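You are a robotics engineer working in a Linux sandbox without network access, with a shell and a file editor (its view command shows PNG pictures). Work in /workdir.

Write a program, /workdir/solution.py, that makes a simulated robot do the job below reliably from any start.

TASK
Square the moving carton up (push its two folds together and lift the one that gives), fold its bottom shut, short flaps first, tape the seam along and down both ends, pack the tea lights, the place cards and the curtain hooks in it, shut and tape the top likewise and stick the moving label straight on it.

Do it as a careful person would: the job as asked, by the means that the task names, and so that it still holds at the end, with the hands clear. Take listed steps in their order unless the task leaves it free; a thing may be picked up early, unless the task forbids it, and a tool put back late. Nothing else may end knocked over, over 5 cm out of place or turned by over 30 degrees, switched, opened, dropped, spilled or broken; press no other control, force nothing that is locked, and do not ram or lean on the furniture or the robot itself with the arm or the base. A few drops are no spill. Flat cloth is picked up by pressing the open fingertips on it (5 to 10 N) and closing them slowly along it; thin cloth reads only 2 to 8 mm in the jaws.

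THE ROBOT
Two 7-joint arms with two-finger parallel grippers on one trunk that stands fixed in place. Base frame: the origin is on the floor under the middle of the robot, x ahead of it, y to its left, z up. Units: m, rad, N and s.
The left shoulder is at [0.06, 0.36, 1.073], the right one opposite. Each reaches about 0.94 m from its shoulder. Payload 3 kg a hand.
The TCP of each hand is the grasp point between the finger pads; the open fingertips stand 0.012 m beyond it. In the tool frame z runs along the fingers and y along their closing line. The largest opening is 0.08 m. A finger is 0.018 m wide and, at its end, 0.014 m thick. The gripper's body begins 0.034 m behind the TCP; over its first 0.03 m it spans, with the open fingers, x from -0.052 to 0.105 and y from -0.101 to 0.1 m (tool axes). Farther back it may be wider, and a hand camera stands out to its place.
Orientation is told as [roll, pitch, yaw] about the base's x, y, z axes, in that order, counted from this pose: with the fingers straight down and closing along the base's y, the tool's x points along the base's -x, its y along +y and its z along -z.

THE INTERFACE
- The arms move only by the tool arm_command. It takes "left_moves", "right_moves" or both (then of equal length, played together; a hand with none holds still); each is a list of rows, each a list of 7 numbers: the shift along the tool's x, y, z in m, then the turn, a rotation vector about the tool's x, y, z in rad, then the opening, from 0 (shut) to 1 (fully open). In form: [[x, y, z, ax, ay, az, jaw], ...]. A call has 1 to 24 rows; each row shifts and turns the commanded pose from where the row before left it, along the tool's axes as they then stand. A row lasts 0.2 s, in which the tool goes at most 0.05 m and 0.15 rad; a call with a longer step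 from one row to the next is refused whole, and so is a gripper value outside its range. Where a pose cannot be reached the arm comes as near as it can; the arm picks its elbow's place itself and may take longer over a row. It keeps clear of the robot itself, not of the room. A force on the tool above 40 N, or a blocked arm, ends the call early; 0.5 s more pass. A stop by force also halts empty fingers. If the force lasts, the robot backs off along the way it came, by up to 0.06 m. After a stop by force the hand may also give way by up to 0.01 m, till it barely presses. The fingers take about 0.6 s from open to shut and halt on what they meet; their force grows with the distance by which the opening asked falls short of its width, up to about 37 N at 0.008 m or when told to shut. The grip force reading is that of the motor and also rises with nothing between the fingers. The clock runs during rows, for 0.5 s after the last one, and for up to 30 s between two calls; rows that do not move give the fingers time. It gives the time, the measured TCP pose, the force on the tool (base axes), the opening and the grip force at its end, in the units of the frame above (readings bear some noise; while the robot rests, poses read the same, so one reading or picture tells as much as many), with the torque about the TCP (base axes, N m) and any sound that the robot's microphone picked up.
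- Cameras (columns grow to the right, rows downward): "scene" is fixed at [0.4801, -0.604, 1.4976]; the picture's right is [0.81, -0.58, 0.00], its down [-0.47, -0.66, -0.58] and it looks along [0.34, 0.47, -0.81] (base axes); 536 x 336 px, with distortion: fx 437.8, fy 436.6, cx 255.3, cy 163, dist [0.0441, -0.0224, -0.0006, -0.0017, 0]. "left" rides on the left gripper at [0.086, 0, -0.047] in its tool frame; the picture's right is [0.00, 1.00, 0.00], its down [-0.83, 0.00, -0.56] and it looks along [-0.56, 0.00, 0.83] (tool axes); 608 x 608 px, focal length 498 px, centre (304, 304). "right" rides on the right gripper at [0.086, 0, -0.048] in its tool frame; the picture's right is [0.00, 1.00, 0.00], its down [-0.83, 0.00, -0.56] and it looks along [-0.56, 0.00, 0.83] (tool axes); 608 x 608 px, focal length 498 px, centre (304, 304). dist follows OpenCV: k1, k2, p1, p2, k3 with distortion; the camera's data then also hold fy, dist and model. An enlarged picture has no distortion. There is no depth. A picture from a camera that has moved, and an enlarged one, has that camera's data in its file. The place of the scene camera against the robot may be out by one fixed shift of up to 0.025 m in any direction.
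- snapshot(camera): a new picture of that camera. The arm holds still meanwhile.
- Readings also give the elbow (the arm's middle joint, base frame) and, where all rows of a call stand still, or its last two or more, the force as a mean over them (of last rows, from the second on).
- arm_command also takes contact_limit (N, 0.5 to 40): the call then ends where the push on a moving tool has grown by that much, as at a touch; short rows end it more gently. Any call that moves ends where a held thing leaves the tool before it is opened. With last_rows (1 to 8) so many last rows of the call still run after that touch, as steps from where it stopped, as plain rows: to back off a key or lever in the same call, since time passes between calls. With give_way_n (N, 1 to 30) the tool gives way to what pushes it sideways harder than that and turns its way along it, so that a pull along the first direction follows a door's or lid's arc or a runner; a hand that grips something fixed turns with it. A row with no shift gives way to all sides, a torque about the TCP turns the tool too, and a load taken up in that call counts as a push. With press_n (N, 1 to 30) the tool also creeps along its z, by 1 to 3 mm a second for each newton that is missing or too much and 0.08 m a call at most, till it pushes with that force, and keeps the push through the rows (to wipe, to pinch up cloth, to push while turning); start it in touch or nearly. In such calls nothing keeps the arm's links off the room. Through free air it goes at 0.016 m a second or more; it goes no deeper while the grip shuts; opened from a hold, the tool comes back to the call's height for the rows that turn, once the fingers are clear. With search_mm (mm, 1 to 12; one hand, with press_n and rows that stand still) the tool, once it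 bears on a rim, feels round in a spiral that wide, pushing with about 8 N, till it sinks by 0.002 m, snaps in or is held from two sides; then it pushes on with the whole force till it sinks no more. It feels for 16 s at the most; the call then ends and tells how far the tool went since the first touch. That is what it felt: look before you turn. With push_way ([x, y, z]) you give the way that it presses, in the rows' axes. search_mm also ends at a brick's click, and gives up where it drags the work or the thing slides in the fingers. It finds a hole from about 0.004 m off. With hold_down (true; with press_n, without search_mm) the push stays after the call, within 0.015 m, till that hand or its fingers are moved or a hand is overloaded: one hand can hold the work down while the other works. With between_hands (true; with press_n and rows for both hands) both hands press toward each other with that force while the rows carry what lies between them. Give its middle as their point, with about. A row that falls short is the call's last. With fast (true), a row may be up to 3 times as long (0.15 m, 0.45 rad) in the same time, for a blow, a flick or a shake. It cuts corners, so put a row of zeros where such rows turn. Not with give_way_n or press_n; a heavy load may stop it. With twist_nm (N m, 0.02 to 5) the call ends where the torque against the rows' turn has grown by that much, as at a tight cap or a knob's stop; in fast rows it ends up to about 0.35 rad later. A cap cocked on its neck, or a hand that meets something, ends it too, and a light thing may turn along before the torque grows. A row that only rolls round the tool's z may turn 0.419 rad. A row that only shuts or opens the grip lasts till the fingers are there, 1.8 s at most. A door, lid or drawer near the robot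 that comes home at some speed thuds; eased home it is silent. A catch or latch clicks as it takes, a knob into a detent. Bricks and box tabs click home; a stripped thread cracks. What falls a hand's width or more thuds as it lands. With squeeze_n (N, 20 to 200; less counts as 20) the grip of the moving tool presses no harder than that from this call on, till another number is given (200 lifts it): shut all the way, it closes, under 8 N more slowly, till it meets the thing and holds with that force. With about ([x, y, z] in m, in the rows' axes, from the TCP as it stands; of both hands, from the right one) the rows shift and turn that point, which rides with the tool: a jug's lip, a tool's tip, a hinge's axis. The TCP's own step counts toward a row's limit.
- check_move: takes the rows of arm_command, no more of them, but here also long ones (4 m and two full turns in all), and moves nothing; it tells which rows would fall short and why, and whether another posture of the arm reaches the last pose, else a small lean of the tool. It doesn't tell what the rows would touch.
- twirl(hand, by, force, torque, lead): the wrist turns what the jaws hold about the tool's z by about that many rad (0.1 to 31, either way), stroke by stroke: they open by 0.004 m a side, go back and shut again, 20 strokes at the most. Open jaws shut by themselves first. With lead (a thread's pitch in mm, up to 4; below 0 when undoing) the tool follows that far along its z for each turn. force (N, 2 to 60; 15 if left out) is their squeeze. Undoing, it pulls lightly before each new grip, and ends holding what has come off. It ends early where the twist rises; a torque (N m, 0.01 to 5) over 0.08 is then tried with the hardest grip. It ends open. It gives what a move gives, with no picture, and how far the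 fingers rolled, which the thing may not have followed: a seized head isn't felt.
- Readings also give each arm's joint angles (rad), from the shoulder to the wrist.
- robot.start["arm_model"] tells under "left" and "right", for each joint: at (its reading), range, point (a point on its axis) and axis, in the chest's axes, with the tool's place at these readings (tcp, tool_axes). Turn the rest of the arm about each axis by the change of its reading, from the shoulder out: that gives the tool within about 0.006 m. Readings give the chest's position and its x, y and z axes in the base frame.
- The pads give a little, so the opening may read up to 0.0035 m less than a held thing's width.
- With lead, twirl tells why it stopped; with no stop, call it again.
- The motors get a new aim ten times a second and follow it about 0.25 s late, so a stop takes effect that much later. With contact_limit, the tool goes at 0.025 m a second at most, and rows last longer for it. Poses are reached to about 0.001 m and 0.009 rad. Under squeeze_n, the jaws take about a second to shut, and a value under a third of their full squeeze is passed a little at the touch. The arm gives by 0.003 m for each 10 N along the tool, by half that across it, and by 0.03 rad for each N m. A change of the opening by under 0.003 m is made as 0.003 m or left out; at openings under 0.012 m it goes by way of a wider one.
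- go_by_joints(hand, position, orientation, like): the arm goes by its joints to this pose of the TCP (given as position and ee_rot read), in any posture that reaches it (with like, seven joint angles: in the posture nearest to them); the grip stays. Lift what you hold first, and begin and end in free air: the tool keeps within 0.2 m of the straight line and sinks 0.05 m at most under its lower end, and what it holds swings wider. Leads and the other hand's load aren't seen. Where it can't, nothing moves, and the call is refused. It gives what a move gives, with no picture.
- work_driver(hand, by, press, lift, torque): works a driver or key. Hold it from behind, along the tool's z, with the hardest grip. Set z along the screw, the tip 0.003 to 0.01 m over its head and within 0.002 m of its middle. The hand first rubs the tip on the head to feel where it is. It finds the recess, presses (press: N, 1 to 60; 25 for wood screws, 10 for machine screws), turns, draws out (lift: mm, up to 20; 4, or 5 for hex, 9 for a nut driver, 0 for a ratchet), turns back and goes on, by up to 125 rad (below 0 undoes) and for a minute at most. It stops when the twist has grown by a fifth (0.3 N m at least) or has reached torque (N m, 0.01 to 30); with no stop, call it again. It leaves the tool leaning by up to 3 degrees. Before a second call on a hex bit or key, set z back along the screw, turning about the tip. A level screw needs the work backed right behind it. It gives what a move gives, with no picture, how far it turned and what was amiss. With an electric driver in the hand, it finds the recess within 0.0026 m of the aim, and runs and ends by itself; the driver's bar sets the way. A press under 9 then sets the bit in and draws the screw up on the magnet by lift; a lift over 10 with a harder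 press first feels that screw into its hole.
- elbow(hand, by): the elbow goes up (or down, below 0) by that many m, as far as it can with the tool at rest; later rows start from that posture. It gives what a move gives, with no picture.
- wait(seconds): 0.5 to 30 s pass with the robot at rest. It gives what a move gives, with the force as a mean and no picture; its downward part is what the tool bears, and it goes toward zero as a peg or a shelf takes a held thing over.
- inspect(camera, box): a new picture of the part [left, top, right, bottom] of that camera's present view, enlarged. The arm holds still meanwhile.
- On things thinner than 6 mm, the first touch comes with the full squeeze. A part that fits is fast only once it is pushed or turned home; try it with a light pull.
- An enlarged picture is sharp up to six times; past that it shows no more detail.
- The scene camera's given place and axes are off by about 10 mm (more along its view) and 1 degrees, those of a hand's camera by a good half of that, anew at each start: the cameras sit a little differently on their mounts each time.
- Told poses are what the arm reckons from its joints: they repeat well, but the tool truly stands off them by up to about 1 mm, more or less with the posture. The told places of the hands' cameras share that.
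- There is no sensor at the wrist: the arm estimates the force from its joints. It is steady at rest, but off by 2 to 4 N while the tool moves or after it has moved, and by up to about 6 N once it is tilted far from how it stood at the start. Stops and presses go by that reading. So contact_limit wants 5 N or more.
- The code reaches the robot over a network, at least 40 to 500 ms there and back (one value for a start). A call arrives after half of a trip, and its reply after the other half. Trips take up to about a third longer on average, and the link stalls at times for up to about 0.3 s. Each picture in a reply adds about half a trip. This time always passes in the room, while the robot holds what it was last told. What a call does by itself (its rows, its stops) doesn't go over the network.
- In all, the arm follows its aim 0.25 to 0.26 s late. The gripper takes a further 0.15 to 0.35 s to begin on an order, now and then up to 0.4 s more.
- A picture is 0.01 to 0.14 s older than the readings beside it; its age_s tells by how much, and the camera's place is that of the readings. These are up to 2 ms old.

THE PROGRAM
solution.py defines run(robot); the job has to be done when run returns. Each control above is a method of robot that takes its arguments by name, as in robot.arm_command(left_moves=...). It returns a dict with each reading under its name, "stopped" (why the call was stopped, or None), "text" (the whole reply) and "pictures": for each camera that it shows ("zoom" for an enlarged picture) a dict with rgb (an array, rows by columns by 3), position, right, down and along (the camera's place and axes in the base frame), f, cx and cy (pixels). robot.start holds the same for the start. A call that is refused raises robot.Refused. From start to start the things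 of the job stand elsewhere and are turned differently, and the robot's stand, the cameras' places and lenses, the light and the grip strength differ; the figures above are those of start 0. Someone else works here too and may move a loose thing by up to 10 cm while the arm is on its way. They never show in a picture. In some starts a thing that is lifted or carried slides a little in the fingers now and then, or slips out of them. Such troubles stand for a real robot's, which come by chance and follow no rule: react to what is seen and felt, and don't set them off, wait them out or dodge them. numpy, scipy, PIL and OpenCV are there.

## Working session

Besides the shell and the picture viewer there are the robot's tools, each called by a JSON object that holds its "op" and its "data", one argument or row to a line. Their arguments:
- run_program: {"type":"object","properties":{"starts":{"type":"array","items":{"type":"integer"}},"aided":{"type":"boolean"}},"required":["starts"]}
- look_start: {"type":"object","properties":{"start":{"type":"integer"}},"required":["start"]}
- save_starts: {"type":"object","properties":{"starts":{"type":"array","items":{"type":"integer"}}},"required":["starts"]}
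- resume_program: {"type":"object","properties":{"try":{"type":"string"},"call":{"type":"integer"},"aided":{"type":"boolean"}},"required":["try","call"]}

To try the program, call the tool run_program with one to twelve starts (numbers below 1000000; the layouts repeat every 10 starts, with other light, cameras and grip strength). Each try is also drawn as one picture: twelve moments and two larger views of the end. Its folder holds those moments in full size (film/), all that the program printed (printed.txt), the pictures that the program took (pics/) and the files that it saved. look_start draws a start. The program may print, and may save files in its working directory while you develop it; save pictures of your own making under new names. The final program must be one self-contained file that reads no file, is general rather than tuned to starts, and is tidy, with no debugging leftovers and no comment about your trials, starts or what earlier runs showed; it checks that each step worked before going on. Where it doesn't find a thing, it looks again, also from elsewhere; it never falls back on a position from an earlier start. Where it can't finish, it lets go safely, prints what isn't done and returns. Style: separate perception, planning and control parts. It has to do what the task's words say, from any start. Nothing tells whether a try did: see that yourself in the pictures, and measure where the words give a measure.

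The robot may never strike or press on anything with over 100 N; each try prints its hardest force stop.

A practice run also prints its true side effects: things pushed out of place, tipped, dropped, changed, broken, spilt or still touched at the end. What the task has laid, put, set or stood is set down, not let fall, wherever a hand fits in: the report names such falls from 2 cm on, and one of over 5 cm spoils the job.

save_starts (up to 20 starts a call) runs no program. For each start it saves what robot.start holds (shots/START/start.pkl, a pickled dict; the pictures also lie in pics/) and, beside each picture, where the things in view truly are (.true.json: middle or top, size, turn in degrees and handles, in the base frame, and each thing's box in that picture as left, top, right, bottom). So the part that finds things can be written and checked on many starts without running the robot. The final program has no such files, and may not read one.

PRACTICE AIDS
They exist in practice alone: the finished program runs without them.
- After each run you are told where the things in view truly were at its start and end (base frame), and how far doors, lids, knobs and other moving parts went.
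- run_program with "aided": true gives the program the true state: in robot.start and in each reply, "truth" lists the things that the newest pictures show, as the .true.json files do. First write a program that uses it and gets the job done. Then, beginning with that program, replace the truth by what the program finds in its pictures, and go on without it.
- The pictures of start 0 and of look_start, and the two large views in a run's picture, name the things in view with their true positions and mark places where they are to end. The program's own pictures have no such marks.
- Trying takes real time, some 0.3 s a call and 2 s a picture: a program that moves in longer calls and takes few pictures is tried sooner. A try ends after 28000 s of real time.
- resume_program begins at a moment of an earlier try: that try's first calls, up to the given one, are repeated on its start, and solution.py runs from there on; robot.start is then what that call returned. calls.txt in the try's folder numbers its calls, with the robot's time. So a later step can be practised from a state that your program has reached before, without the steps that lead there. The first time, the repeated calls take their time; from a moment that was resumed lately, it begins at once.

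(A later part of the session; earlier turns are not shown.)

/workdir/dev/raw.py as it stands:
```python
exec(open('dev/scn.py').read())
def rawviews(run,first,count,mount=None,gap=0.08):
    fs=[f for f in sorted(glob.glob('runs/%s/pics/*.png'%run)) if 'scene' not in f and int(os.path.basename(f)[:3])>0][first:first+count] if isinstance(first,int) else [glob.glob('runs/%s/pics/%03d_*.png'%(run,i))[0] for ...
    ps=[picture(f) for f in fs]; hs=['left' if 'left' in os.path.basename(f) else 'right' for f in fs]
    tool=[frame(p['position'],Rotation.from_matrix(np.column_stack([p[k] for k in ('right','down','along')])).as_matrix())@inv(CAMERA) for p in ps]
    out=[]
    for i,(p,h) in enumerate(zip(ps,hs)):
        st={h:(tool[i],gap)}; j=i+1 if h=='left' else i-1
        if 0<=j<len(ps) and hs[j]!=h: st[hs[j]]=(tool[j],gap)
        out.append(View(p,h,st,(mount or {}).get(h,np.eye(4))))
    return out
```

View /workdir/runs/122_start130/film.png

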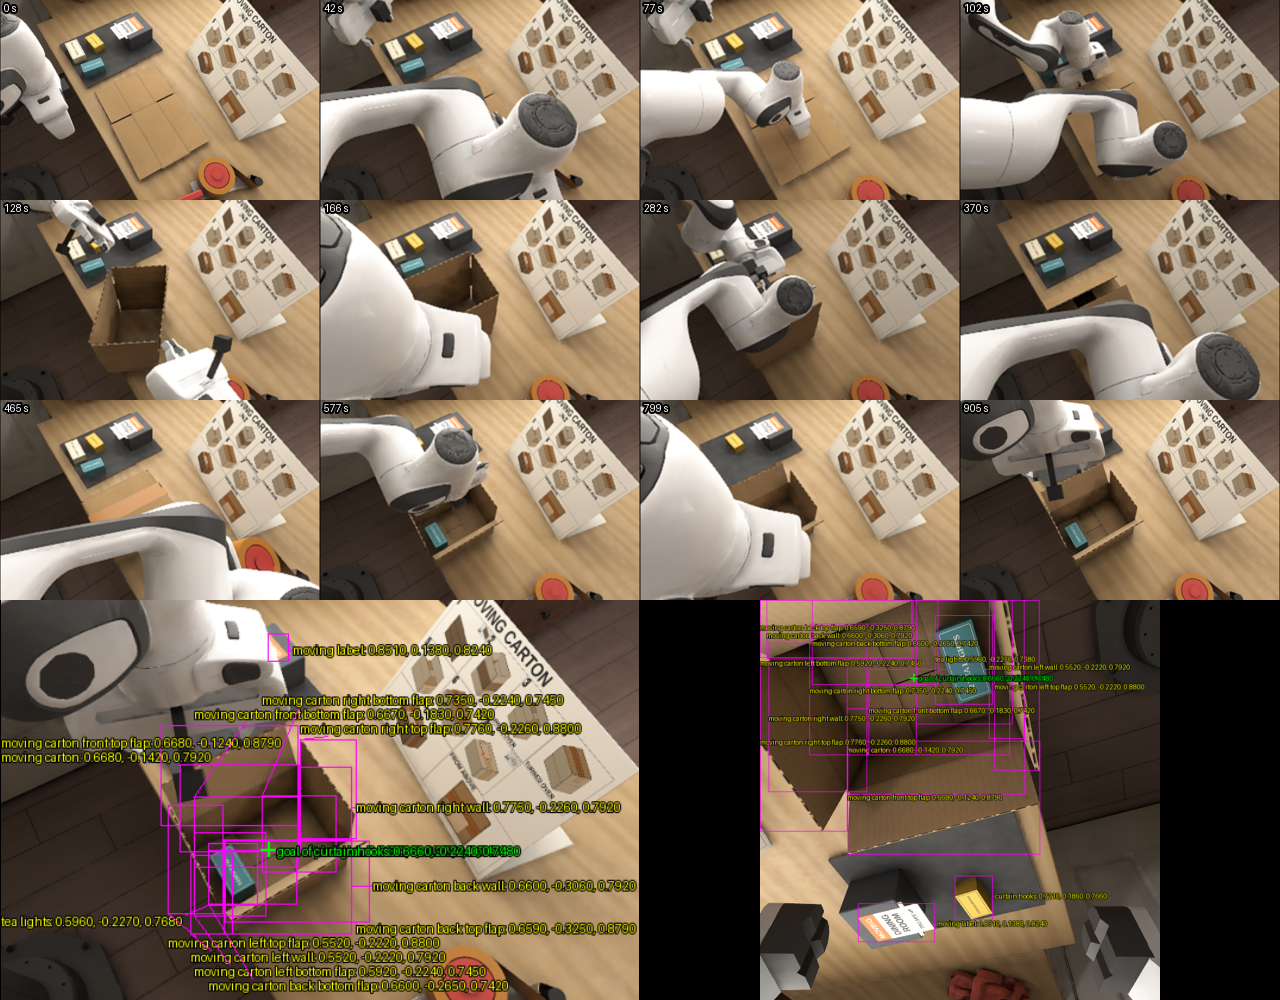

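```bash
cd /workdir && ls runs/122_start130 runs/122_start130/film | head -40; grep -n -i 'left the tool\|thud' runs/122_start130/calls.txt | cut -c1-400; ls runs/122_start130/pics | tail -70 | grep png | tr '\n' ' '
```

```text
runs/122_start130:
calls.txt
film
film.png
pics
printed.txt
solution.py

runs/122_start130/film:
00_0s.png
01_42s.png
02_77s.png
03_102s.png
04_128s.png
05_166s.png
06_282s.png
07_370s.png
08_465s.png
09_577s.png
10_799s.png
11_905s.png
400_right.png 409_left.png 410_right.png 411_left.png 413_right.png 416_left.png 417_right.png 420_left.png 421_right.png 423_left.png 425_left.png 427_left.png 430_left.png 431_right.png 434_left.png 435_right.png 438_left.png 439_right.png 449_left.png 450_right.png 451_left.png 452_right.png 455_left.png 456_right.png 459_left.png 460_right.png 462_left.png 464_left.png 466_left.png 469_left.png 470_right.png 473_left.png 474_right.png 478_left.png 479_right.png 
```

```bash
cd /workdir && sed -n 255,300p runs/122_start130/calls.txt | cut -c1-260; head -3 runs/122_start130/calls.txt | cut -c1-300; ls runs/122_start130/pics | head -5; ls runs/122_start130/pics | wc -l
```

```text
255 627.5 s go_by_joints
256 627.6 s snapshot
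257 627.7 s snapshot
258 630.0 s go_by_joints
259 632.6 s go_by_joints
260 632.7 s snapshot
261 632.8 s snapshot
262 636.0 s go_by_joints
263 636.1 s snapshot
264 638.8 s go_by_joints
265 638.9 s snapshot
266 641.4 s go_by_joints
267 641.5 s snapshot
268 644.1 s go_by_joints
269 645.6 s go_by_joints
270 645.7 s snapshot
271 645.9 s snapshot
272 651.9 s go_by_joints
273 653.6 s go_by_joints
274 653.7 s snapshot
275 653.8 s snapshot
276 659.7 s go_by_joints
277 661.7 s go_by_joints
278 661.8 s snapshot
279 661.9 s snapshot
280 667.6 s arm_command
281 668.8 s arm_command
282 670.6 s arm_command
283 671.8 s arm_command
284 672.5 s arm_command
285 673.3 s arm_command
286 675.6 s go_by_joints
287 677.8 s go_by_joints
288 677.9 s snapshot
289 678.0 s snapshot
290 680.7 s snapshot
291 680.8 s snapshot
292 682.7 s go_by_joints
293 684.8 s go_by_joints
294 684.9 s snapshot
295 685.0 s snapshot
296 687.4 s go_by_joints
297 689.2 s go_by_joints
298 689.3 s snapshot
299 689.4 s snapshot
300 692.7 s go_by_joints
1 1.9 s arm_command
2 2.0 s snapshot
3 2.2 s snapshot
000_left.json
000_left.png
000_right.json
000_right.png
000_scene.json
306
```

```bash
cd /workdir && sed -n 205,256p runs/122_start130/calls.txt | cut -c1-260; ls runs/122_start130/pics | grep png | tr '\n' ' '; cat dev/mk.py; cat dev/mont.py
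```

```text
205 527.3 s snapshot
206 532.3 s arm_command
207 535.3 s arm_command
208 537.5 s arm_command
209 539.5 s go_by_joints
210 541.5 s go_by_joints
211 541.5 s snapshot
212 541.7 s snapshot
213 546.8 s go_by_joints
214 546.9 s snapshot
215 550.4 s go_by_joints
216 553.9 s go_by_joints
217 555.2 s arm_command
218 555.3 s snapshot
219 556.8 s arm_command
220 559.0 s arm_command
221 560.8 s arm_command
222 560.9 s snapshot
223 566.0 s arm_command
224 571.4 s arm_command
225 573.1 s arm_command
226 577.1 s arm_command
227 580.7 s go_by_joints
228 583.2 s go_by_joints
229 583.3 s snapshot
230 583.4 s snapshot
231 585.9 s snapshot
232 586.0 s snapshot
233 589.9 s go_by_joints
234 590.0 s snapshot
235 593.2 s go_by_joints
236 597.3 s go_by_joints
237 598.7 s arm_command
238 598.8 s snapshot
239 601.0 s arm_command
240 603.2 s arm_command
241 605.4 s arm_command
242 605.5 s snapshot
243 609.7 s arm_command
244 611.7 s arm_command
245 612.9 s arm_command
246 613.7 s arm_command
247 615.2 s arm_command
248 618.7 s go_by_joints
249 621.1 s go_by_joints
250 621.2 s snapshot
251 621.4 s snapshot
252 623.9 s snapshot
253 624.0 s snapshot
254 625.9 s go_by_joints
255 627.5 s go_by_joints
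256 627.6 s snapshot
000_left.png 000_right.png 000_scene.png 002_left.png 003_right.png 005_left.png 006_right.png 009_left.png 010_right.png 012_left.png 013_right.png 015_left.png 016_right.png 019_left.png 020_right.png 024_left.png 025_right.png 029_right.png 043_right.png 047_left.png 048_right.png 059_left.png 060_right.png 065_left.png 066_right.png 088_left.png 089_right.png 098_left.png 099_right.png 108_left.png 109_right.png 117_left.png 118_right.png 126_left.png 127_right.png 131_left.png 140_left.png 141_right.png 149_left.png 150_right.png 163_left.png 164_right.png 168_right.png 179_left.png 181_left.png 192_left.png 207_left.png 208_left.png 217_right.png 219_left.png 220_right.png 237_left.png 238_right.png 240_left.png 242_left.png 243_right.png 249_left.png 250_right.png 253_left.png 257_right.png 261_right.png 269_left.png 270_right.png 271_left.png 272_right.png 274_left.png 278_right.png 282_right.png 291_left.png 292_right.png 293_left.png 294_right.png 297_left.png 298_right.png 301_left.png 302_right.png 304_left.png 306_left.png 308_left.png 312_left.png 313_right.png 316_left.png 317_right.png 320_left.png 321_right.png 330_left.png 331_right.png 333_left.png 334_right.png 337_left.png 338_right.png 341_left.png 342_right.png 344_left.png 346_left.png 348_left.png 351_left.png 352_right.png 355_left.png 356_right.png 360_left.png 361_right.png 370_left.png 371_right.png 372_left.png 373_right.png 376_left.png 377_right.png 380_left.png 381_right.png 383_left.png 385_left.png 388_left.png 391_left.png 392_right.png 395_left.png 396_right.png 399_left.png 400_right.png 409_left.png 410_right.png 411_left.png 413_right.png 416_left.png 417_right.png 420_left.png 421_right.png 423_left.png 425_left.png 427_left.png 430_left.png 431_right.png 434_left.png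 435_right.png 438_left.png 439_right.png 449_left.png 450_right.png 451_left.png 452_right.png 455_left.png 456_right.png 459_left.png 460_right.png 462_left.png 464_left.png 466_left.png 469_left.png 470_right.png 473_left.png 474_right.png 478_left.png 479_right.png """mk.py RUN NAME CALL STEP [python that changes st] -> runs/NAME/rec.pkl with a state for a final-build run"""
exec(open('dev/raw.py').read())
def plain(x):
    if isinstance(x, (Box, Carton, Scene)): return (type(x).__name__, {k: plain(v) for k, v in x.__dict__.items()})
    if isinstance(x, dict): return {k: plain(v) for k, v in x.items()}
    return x
run,name,call,step=sys.argv[1:5]; mount,S,F=find_all(rawviews(run,0,12)); W=plan_work_place(S); P=plan_standing_spot(W,S); G=plan_flat_place(F,S); A=plan_gun_place(S,[F,G],P,W)
st=dict(mount=mount,scene=S,flat=G,carton=Carton(W@shift(z=STANDING),upper=(86,86,51,51)),work=W,standing_spot=P,packed={},gun_home=S.gun,gun_aside=A,gun_grip=GUN_GRIP,taken={}); S.gun=A
if len(sys.argv)>5: exec(sys.argv[5])
st=dict(plain(st),posture={'left':[0.079,0.079,0.051,1.941,-0.005,1.121,0.131],'right':[0.269,-0.19,0.115,2.417,0.028,0.913,0.365]},aim={h:np.eye(4) for h in HANDS},jaw={h:0.8 for h in HANDS},truth={})
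os.makedirs('runs/'+name,exist_ok=True); pickle.dump(dict(states={int(step):(int(call),pickle.dumps(st))}),open('runs/%s/rec.pkl'%name,'wb'))
import sys
from PIL import Image, ImageDraw
def mont(files, out, cols=None, size=None):
    ims=[Image.open(f).convert('RGB') for f in files]
    if size: ims=[im.resize((size,int(size*im.height/im.width)),Image.LANCZOS) for im in ims]
    cols=cols or min(3,len(ims))
    w=max(i.width for i in ims); h=max(i.height for i in ims)
    W=Image.new('RGB',(w*cols,h*((len(ims)+cols-1)//cols)))
    for i,(im,f) in enumerate(zip(ims,files)):
        ImageDraw.Draw(im).text((3,3),f.split('/')[-1] if 'runs' not in f else f.split('/')[1][:3]+'/'+f.split('/')[-1],fill=(0,255,255))
        W.paste(im,((i%cols)*w,(i//cols)*h))
    W.save(out)
if __name__=='__main__':
    a=sys.argv[1:]
    mont(a[3:],a[0],int(a[1]),int(a[2]) or None)
```

```bash
cd /workdir && P=runs/122_start130/pics; python3 dev/mont.py v/a.png 3 440 $P/274_left.png $P/278_right.png $P/282_right.png $P/291_left.png $P/304_left.png $P/313_right.png; for f in 278_right 282_right; do cat $P/$f.json | head -c 500; echo; done
```

```text
{"position": [0.6378, 0.2462, 0.9294], "right": [0.998, -0.0634, -0.0022], "down": [-0.0591, -0.9428, 0.3281], "along": [-0.0228, -0.3273, -0.9446], "f": 498.2, "cx": 304.0, "cy": 304.0, "age_s": 0.043}
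{"position": [0.6363, 0.2445, 0.8447], "right": [0.9984, -0.0575, -0.0016], "down": [-0.0538, -0.9426, 0.3294], "along": [-0.0205, -0.3288, -0.9442], "f": 498.2, "cx": 304.0, "cy": 304.0, "age_s": 0.042}
```

View /workdir/v/a.png

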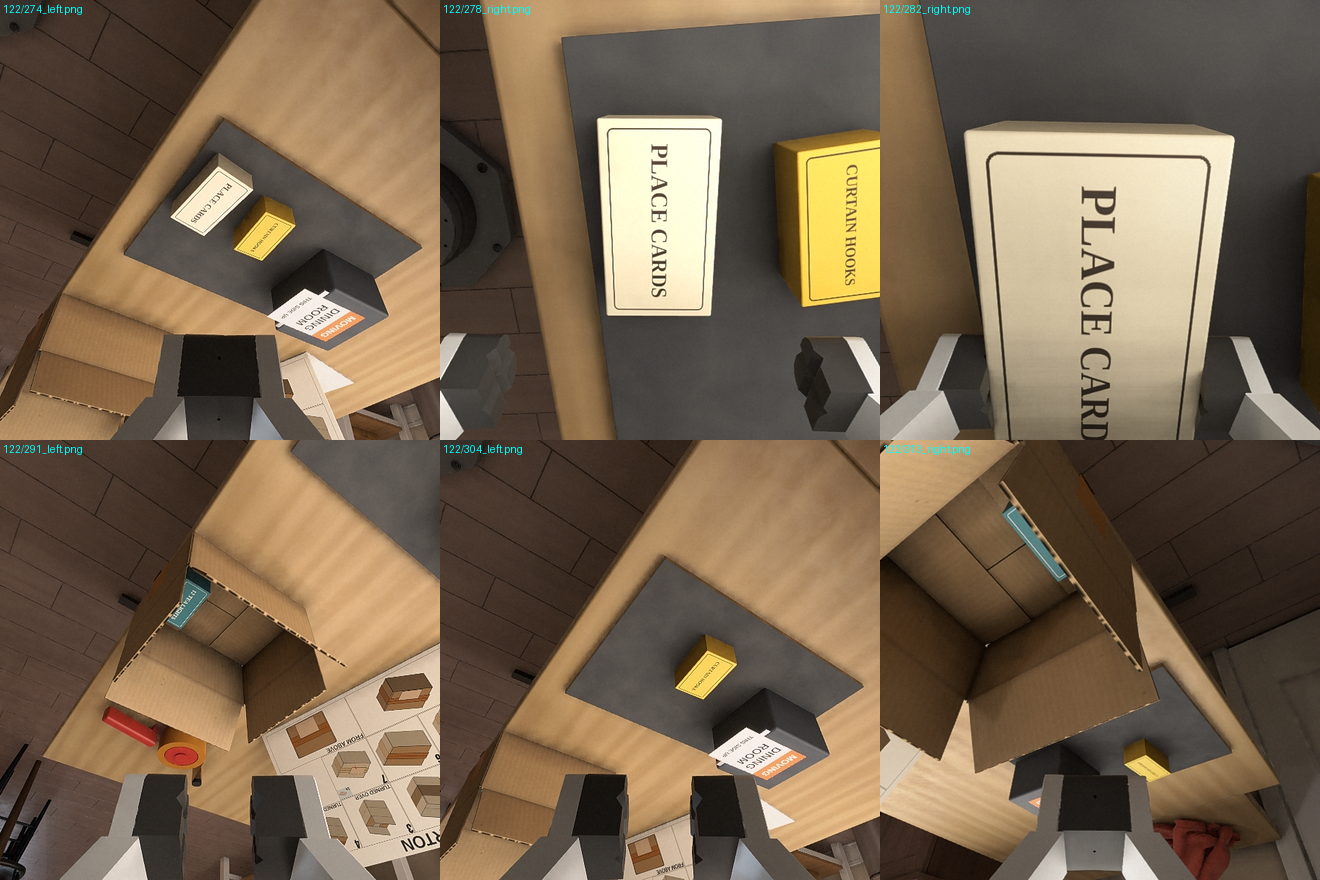

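```bash
cd /workdir && for f in runs/*/log.txt runs/*/printed.txt; do grep -H 'left the tool' $f 2>/dev/null | cut -c1-190; done | sort -u | awk -F: '{print}' | grep -v 'runs/0[0-7]' | cut -c1-170
```

```text
runs/080_start51/log.txt:FAILED Trouble('the arm stopped: stopped in row 5 (right hand): the held thing left the tool; the commanded pose is now the measured one') [('tap
runs/080_start51/printed.txt:FAILED Trouble('the arm stopped: stopped in row 5 (right hand): the held thing left the tool; the commanded pose is now the measured one') [(
runs/080_start56/log.txt:FAILED Trouble('the arm stopped: stopped in row 11 (right hand): the held thing left the tool; the commanded pose is now the measured one') [('ta
runs/080_start56/printed.txt:FAILED Trouble('the arm stopped: stopped in row 11 (right hand): the held thing left the tool; the commanded pose is now the measured one') [
runs/085_start71/log.txt:   !! #229 the arm stopped: stopped in row 5 (right hand): the held thing left the tool; the commanded pose is now the measured one ['stow:1874',
runs/085_start71/log.txt:   !! #328 the arm stopped: stopped in row 5 (right hand): the held thing left the tool; the commanded pose is now the measured one ['stow:1874',
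runs/085_start71/log.txt:Could not pack the curtain hooks: the arm stopped: stopped in row 5 (right hand): the held thing left the tool; the commanded pose is now the mea
runs/085_start71/log.txt:Could not pack the tea lights: the arm stopped: stopped in row 5 (right hand): the held thing left the tool; the commanded pose is now the measur
runs/085_start72/log.txt:   !! #387 the arm stopped: stopped in row 4 (right hand): the held thing left the tool; the commanded pose is now the measured one ['tape:1756']
runs/085_start72/log.txt:Could not tape the top: the arm stopped: stopped in row 4 (right hand): the held thing left the tool; the commanded pose is now the measured one
runs/085_start78/log.txt:   !! #146 the arm stopped: stopped in row 8 (right hand): the held thing left the tool; the commanded pose is now the measured one ['tape:1756']
runs/085_start78/log.txt:Could not tape the bottom: the arm stopped: stopped in row 8 (right hand): the held thing left the tool; the commanded pose is now the measured o
runs/092_start82/log.txt:   !! #205 the arm stopped: stopped in row 8 (right hand): the held thing left the tool; the commanded pose is now the measured one ['tape:1802']
runs/092_start82/log.txt:Could not tape the bottom: the arm stopped: stopped in row 8 (right hand): the held thing left the tool; the commanded pose is now the measured o
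runs/092_start87/log.txt:   !! #423 the arm stopped: stopped in row 4 (right hand): the held thing left the tool; the commanded pose is now the measured one ['tape:1802']
runs/092_start87/log.txt:Could not tape the bottom: the arm stopped: stopped in row 4 (right hand): the held thing left the tool; the commanded pose is now the measured o
runs/094_start85/printed.txt:0 stopped in row 1 (right hand): the held thing left the tool; the commanded pose is now the measured one [-1.1  3.4  2.6] 0.0 [0.3 1.3 2.3] 
runs/096_start96/log.txt:   !! #279 the arm stopped: stopped in row 5 (left hand): the held thing left the tool; the commanded pose is now the measured one ['bring_near:1
runs/096_start96/log.txt:Could not pack the curtain hooks: the arm stopped: stopped in row 5 (left hand): the held thing left the tool; the commanded pose is now the meas
runs/109_start33/log.txt:   !! #303 the arm stopped: stopped in row 8 (right hand): the held thing left the tool; the commanded pose is now the measured one ['stow:2017',
runs/109_start33/log.txt:   !! #353 the arm stopped: stopped in row 7 (left hand): the held thing left the tool; the commanded pose is now the measured one ['set_down:162
runs/109_start33/log.txt:   !! #382 the arm stopped: stopped in row 12 (right hand): the held thing left the tool; the commanded pose is now the measured one ['stow:2017'
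runs/109_start33/log.txt:   !! #472 the arm stopped: stopped in row 6 (right hand): the held thing left the tool; the commanded pose is now the measured one ['tape:1905']
runs/109_start33/log.txt:Could not pack the curtain hooks: the arm stopped: stopped in row 12 (right hand): the held thing left the tool; the commanded pose is now the me
runs/109_start33/log.txt:Could not pack the curtain hooks: the arm stopped: stopped in row 7 (left hand): the held thing left the tool; the commanded pose is now the meas
runs/109_start33/log.txt:Could not pack the place cards: the arm stopped: stopped in row 8 (right hand): the held thing left the tool; the commanded pose is now the measu
runs/109_start33/log.txt:Could not tape the top: the arm stopped: stopped in row 6 (right hand): the held thing left the tool; the commanded pose is now the measured one
runs/109_start78/log.txt:   !! #415 the arm stopped: stopped in row 8 (right hand): the held thing left the tool; the commanded pose is now the measured one ['tape:1905']
runs/109_start78/log.txt:   !! #617 the arm stopped: stopped in row 4 (right hand): the held thing left the tool; the commanded pose is now the measured one ['tape:1905']
runs/109_start78/log.txt:Could not tape the top: the arm stopped: stopped in row 4 (right hand): the held thing left the tool; the commanded pose is now the measured one
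runs/109_start78/log.txt:Could not tape the top: the arm stopped: stopped in row 8 (right hand): the held thing left the tool; the commanded pose is now the measured one
runs/112_start26/log.txt:   !! #323 the arm stopped: stopped in row 5 (right hand): the held thing left the tool; the commanded pose is now the measured one ['stow:2040',
runs/112_start26/log.txt:Could not pack the curtain hooks: the arm stopped: stopped in row 5 (right hand): the held thing left the tool; the commanded pose is now the mea
runs/112_start57/log.txt:   !! #287 the arm stopped: stopped in row 10 (left hand): the held thing left the tool; the commanded pose is now the measured one ['set_down:16
runs/112_start57/log.txt:   !! #324 the arm stopped: stopped in row 8 (right hand): the held thing left the tool; the commanded pose is now the measured one ['stow:2040',
runs/112_start57/log.txt:Could not pack the curtain hooks: the arm stopped: stopped in row 10 (left hand): the held thing left the tool; the commanded pose is now the mea
runs/112_start57/log.txt:Could not pack the curtain hooks: the arm stopped: stopped in row 8 (right hand): the held thing left the tool; the commanded pose is now the mea
runs/113_start104/printed.txt:Could not tape the bottom: the arm stopped: stopped in row 7 (right hand): the held thing left the tool; the commanded pose is now the measu
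runs/113_start107/printed.txt:Could not pack the curtain hooks: the arm stopped: stopped in row 4 (left hand): the held thing left the tool; the commanded pose is now the
runs/117_start108/printed.txt:Could not lay the tape gun aside: the arm stopped: stopped in row 5 (right hand): the held thing left the tool; the commanded pose is now th
runs/117_start109/printed.txt:Could not tape the top: the arm stopped: stopped in row 10 (right hand): the held thing left the tool; the commanded pose is now the measure
runs/121_start116/log.txt:   !! #286 the arm stopped: stopped in row 9 (right hand): the held thing left the tool; the commanded pose is now the measured one ['stow:2175'
runs/121_start116/log.txt:Could not pack the curtain hooks: the arm stopped: stopped in row 9 (right hand): the held thing left the tool; the commanded pose is now the me
runs/121_start117/log.txt:   !! #270 the arm stopped: stopped in row 5 (left hand): the held thing left the tool; the commanded pose is now the measured one ['set_down:17
runs/121_start117/log.txt:Could not pack the curtain hooks: the arm stopped: stopped in row 5 (left hand): the held thing left the tool; the commanded pose is now the mea
runs/122_start125/printed.txt:Could not pack the curtain hooks: the arm stopped: stopped in row 8 (right hand): the held thing left the tool; the commanded pose is now th
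runs/122_start125/printed.txt:Could not tape the top: the arm stopped: stopped in row 4 (right hand): the held thing left the tool; the commanded pose is now the measured
runs/122_start130/printed.txt:Could not pack the place cards: the arm stopped: stopped in row 19 (right hand): the held thing left the tool; the commanded pose is now the
```

```bash
cd /workdir && cat dev/raw.py; cat dev/t43.py; cat dev/t44.py; cat dev/fin.py; cat dev/build.py; sed -n 225,300p runs/122_start126/calls.txt | awk '{printf "%s %s %s; ", $1,$2,$4}'; echo; ls runs/122_start126/pics | grep png | tail -75 | tr '\n' ' '
```

```text
exec(open('dev/scn.py').read())
def rawviews(run,first,count,mount=None,gap=0.08):
    fs=[f for f in sorted(glob.glob('runs/%s/pics/*.png'%run)) if 'scene' not in f and int(os.path.basename(f)[:3])>0][first:first+count] if isinstance(first,int) else [glob.glob('runs/%s/pics/%03d_*.png'%(run,i))[0] for i in first]
    ps=[picture(f) for f in fs]; hs=['left' if 'left' in os.path.basename(f) else 'right' for f in fs]
    tool=[frame(p['position'],Rotation.from_matrix(np.column_stack([p[k] for k in ('right','down','along')])).as_matrix())@inv(CAMERA) for p in ps]
    out=[]
    for i,(p,h) in enumerate(zip(ps,hs)):
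        st={h:(tool[i],gap)}; j=i+1 if h=='left' else i-1
        if 0<=j<len(ps) and hs[j]!=h: st[hs[j]]=(tool[j],gap)
        out.append(View(p,h,st,(mount or {}).get(h,np.eye(4))))
    return out
exec(open('dev/scn.py').read())
ims=[]
for s in sys.argv[2:]:
    R=Run('%s_start%s'%(sys.argv[1],s)); idx=[i for i,e in enumerate(R.log) if e['tag']=='finale']
    for i in idx:
        im=up(R.view(i).rgb)[90:520,90:520].copy(); cv2.putText(im,s,(5,25),0,0.9,(0,255,255),2); ims.append(im)
sheet(ims,int(os.environ.get('C',3)),int(os.environ.get('S',430)))
exec(open('dev/scn.py').read())
def flatten(v,pose,x,y,px=1400):
    g=np.stack(np.meshgrid(np.arange(*x,1/px),np.arange(*y,1/px)[::-1]),-1); g=np.concatenate([g,g[...,:1]*0],-1)
    u=v.pixels(apply(pose,g)).astype(np.float32); return cv2.remap(v.rgb,u,None,cv2.INTER_CUBIC)
if 't44' in sys.argv[0]:
  ims=[]
  for s in sys.argv[2:]:
    R=Run('%s_start%s'%(sys.argv[1],s)); row=[]
    for q in Q(R,'find'):
        if q['name']=='tape':
            v=R.view(q['views'][0]); im=flatten(v,q['guess'],(-0.13,0.13),(-0.06,0.06),1250); cv2.putText(im,s+' '+R.log[q['views'][0]]['tag'][9:],(5,20),0,0.6,(0,255,255),2); row.append(im)
    ims+=row+[row[0]*0]*(len(row)%2)
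  sheet(ims,4)
def finale(job):
    C = job.carton; a = job.arms
    with suppress(Trouble):
        a.swing('right', viewpoint(apply(C.face, (-0.112, 0, -0.03)), 25, 30, 0.3)); job.look('right')
    for az, pitch in ((150, 55), (135, 55), (120, 55), (110, 50)):
        with suppress(Trouble):
            a.swing('right', viewpoint(apply(C.face, (0.112, 0, -0.03)), az, pitch, 0.25)); job.look('right'); break
    with suppress(Trouble):
        a.swing('right', vantage('right', place(job.work) + 0.14 * Z, 55, 47))
"""build.py [final=1] [from=RUN:STEP] [last=N] [call=N] [extra=file] [snap=func] -> solution.py"""
import sys,glob,pickle,base64
o=dict(a.split('=') for a in sys.argv[1:])
src=''.join(open(f).read().rstrip('\n')+'\n\n\n' for f in sorted(glob.glob('/workdir/dev/src/*.py'))).rstrip('\n')+'\n'
if 'final' not in o:
    state,first,call0='',0,0
    if 'from' in o:
        run,first=o['from'].split(':'); first=int(first); d=sorted(glob.glob('/workdir/runs/%s*'%run))[-1]
        call0,st=pickle.load(open(d+'/rec.pkl','rb'))['states'][first]; state=base64.b64encode(st).decode(); print('resume',d.split('/')[-1],'call',call0)
    call0=int(o.get('call',call0))
    src+='SNAP=%r\n'%o.get('snap','').split(',')+'FIRST,LAST,CALL0=%d,%d,%d\nSTATE=%r\n'%(first,int(o.get('last',99)),call0,state)+open('/workdir/dev/rec.py').read()+open('/workdir/dev/aid.py').read()
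    for f in filter(None,o.get('extra','').split(',')): src+=open(f).read()
open('/workdir/solution.py','w').write(src); exec(compile(src,'solution.py','exec'),{'__name__':'__main__'})
225 636.3 snapshot; 226 636.8 snapshot; 227 640.5 go_by_joints; 228 640.8 snapshot; 229 644.2 go_by_joints; 230 648.7 go_by_joints; 231 650.2 arm_command; 232 650.5 snapshot; 233 652.3 arm_command; 234 654.7 arm_command; 235 656.6 arm_command; 236 656.9 snapshot; 237 662.3 arm_command; 238 667.7 arm_command; 239 669.7 arm_command; 240 673.5 arm_command; 241 677.0 go_by_joints; 242 680.0 go_by_joints; 243 680.2 snapshot; 244 680.7 snapshot; 245 683.5 snapshot; 246 684.0 snapshot; 247 687.7 go_by_joints; 248 688.0 snapshot; 249 693.0 go_by_joints; 250 694.6 arm_command; 251 694.8 snapshot; 252 696.6 arm_command; 253 699.0 arm_command; 254 701.0 arm_command; 255 701.3 snapshot; 256 703.3 arm_command; 257 706.6 arm_command; 258 709.0 arm_command; 259 711.0 arm_command; 260 712.8 arm_command; 261 717.2 go_by_joints; 262 717.5 snapshot; 263 720.7 go_by_joints; 264 724.8 go_by_joints; 265 726.4 arm_command; 266 726.6 snapshot; 267 728.4 arm_command; 268 730.8 arm_command; 269 732.8 arm_command; 270 733.1 snapshot; 271 737.2 arm_command; 272 742.0 arm_command; 273 744.9 arm_command; 274 747.2 arm_command; 275 748.7 arm_command; 276 749.6 arm_command; 277 753.0 arm_command; 278 758.2 arm_command; 279 760.6 arm_command; 280 762.6 arm_command; 281 764.4 arm_command; 282 768.4 go_by_joints; 283 770.7 go_by_joints; 284 771.0 snapshot; 285 771.4 snapshot; 286 774.5 snapshot; 287 774.9 snapshot; 288 780.4 arm_command; 289 785.8 arm_command; 290 806.6 wait; 291 808.6 arm_command; 292 812.0 go_by_joints; 293 812.3 snapshot; 294 812.7 snapshot; 295 820.3 arm_command; 296 825.6 arm_command; 297 846.4 wait; 298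 848.4 arm_command; 299 852.0 go_by_joints; 300 852.3 snapshot; 
090_right.png 099_left.png 100_right.png 108_left.png 109_right.png 117_left.png 118_right.png 122_left.png 131_left.png 132_right.png 140_left.png 141_right.png 154_left.png 155_right.png 159_right.png 170_left.png 172_left.png 183_left.png 199_left.png 200_left.png 208_right.png 211_left.png 212_right.png 228_left.png 229_right.png 231_left.png 233_left.png 234_right.png 241_left.png 242_right.png 244_left.png 248_right.png 253_right.png 263_left.png 264_right.png 265_left.png 266_right.png 268_left.png 272_right.png 276_right.png 284_left.png 285_right.png 286_left.png 287_right.png 289_left.png 292_left.png 296_left.png 304_left.png 308_right.png 312_right.png 327_left.png 328_right.png 329_left.png 330_right.png 337_left.png 338_right.png 345_left.png 346_right.png 349_left.png 359_left.png 360_right.png 372_left.png 373_right.png 376_right.png 386_left.png 388_left.png 399_left.png 414_left.png 415_left.png 423_right.png 425_left.png 426_right.png 428_left.png 457_left.png 458_right.png 
```

```bash
cd /workdir && P=runs/122_start126/pics; python3 dev/mont.py v/a.png 4 400 $P/304_left.png $P/308_right.png $P/312_right.png $P/327_left.png $P/328_right.png $P/329_left.png $P/330_right.png $P/457_left.png
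```

```text
(no output)
```

View /workdir/runs/122_start126/film.png

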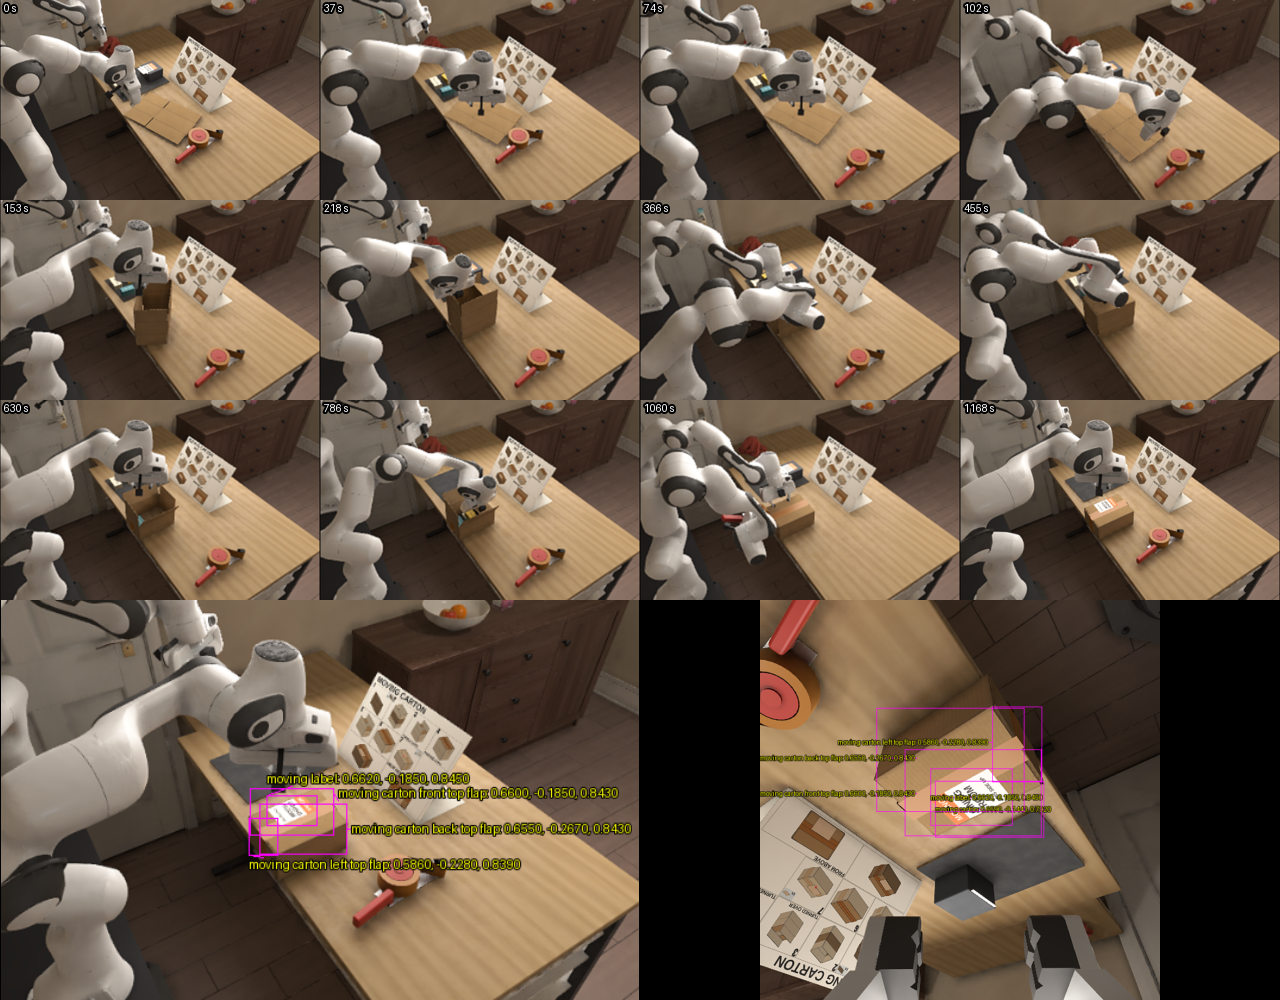

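View /workdir/v/a.png

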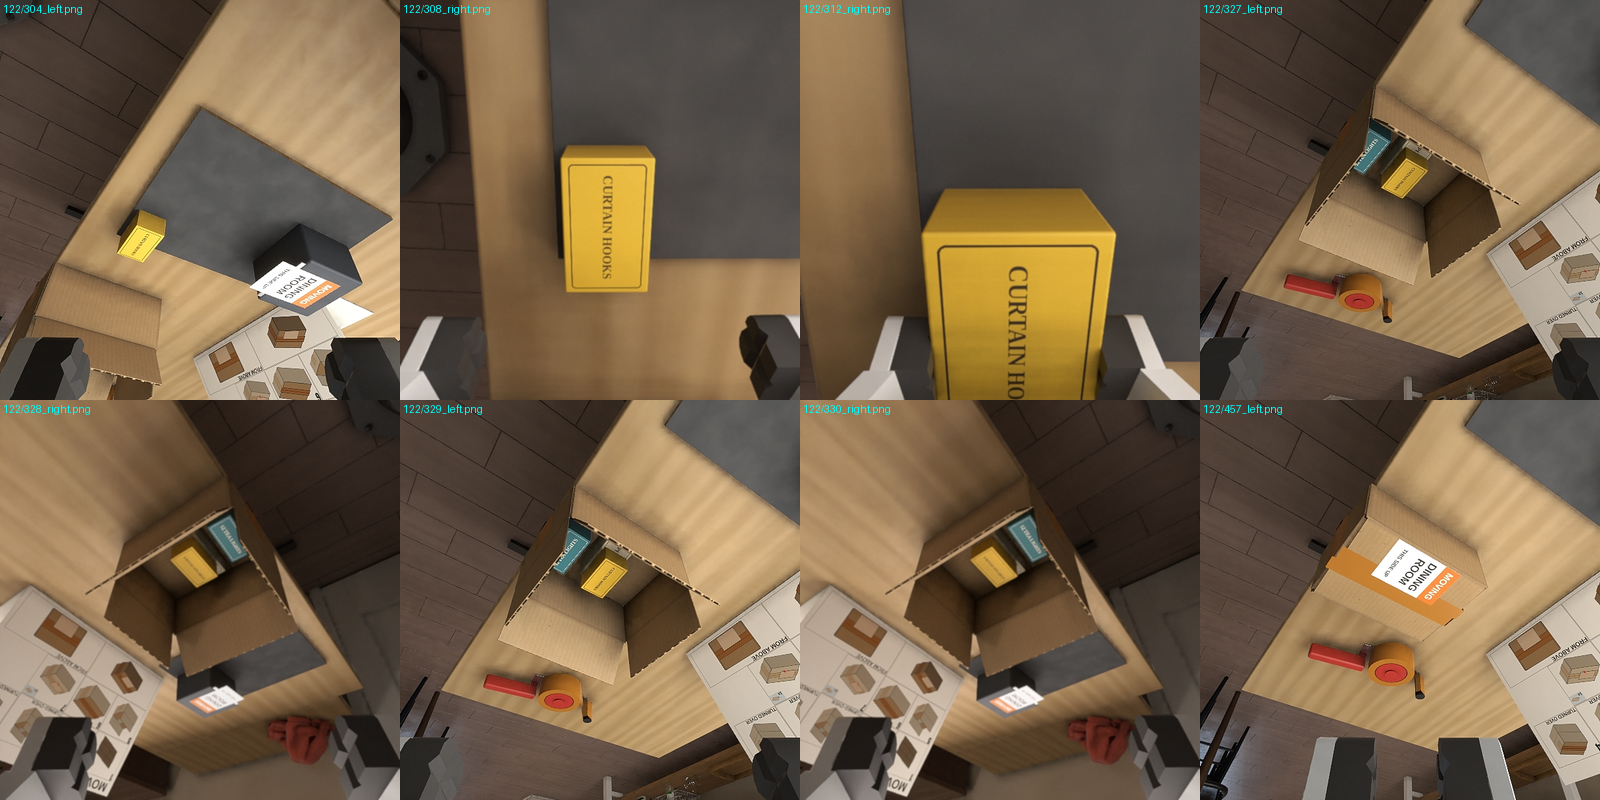

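```bash
cd /workdir && ls v | head -60; grep -l inspect runs/*/calls.txt | head -5; ls runs/00[1-4]*/pics | grep zoom | head -20
```

```text
a.png
b.png
c.png
scenes.png
runs/003_start0/calls.txt
runs/004_start0/calls.txt
runs/010_start10/calls.txt
runs/011_start10/calls.txt
runs/012_start10/calls.txt
003_zoom.json
003_zoom.png
004_zoom.json
004_zoom.png
003_zoom.json
003_zoom.png
004_zoom.json
004_zoom.png
010_zoom.json
010_zoom.png
013_zoom.json
013_zoom.png
018_zoom.json
018_zoom.png
033_zoom.json
033_zoom.png
```

```bash
cd /workdir && ls runs/003_start0/pics/*zoom.png runs/004_start0/pics/*zoom.png; python3 dev/mont.py v/a.png 2 700 runs/003_start0/pics/003_zoom.png runs/003_start0/pics/004_zoom.png
```

```text
runs/003_start0/pics/003_zoom.png
runs/003_start0/pics/004_zoom.png
runs/004_start0/pics/003_zoom.png
runs/004_start0/pics/004_zoom.png
runs/004_start0/pics/010_zoom.png
runs/004_start0/pics/013_zoom.png
runs/004_start0/pics/018_zoom.png
runs/004_start0/pics/033_zoom.png
```

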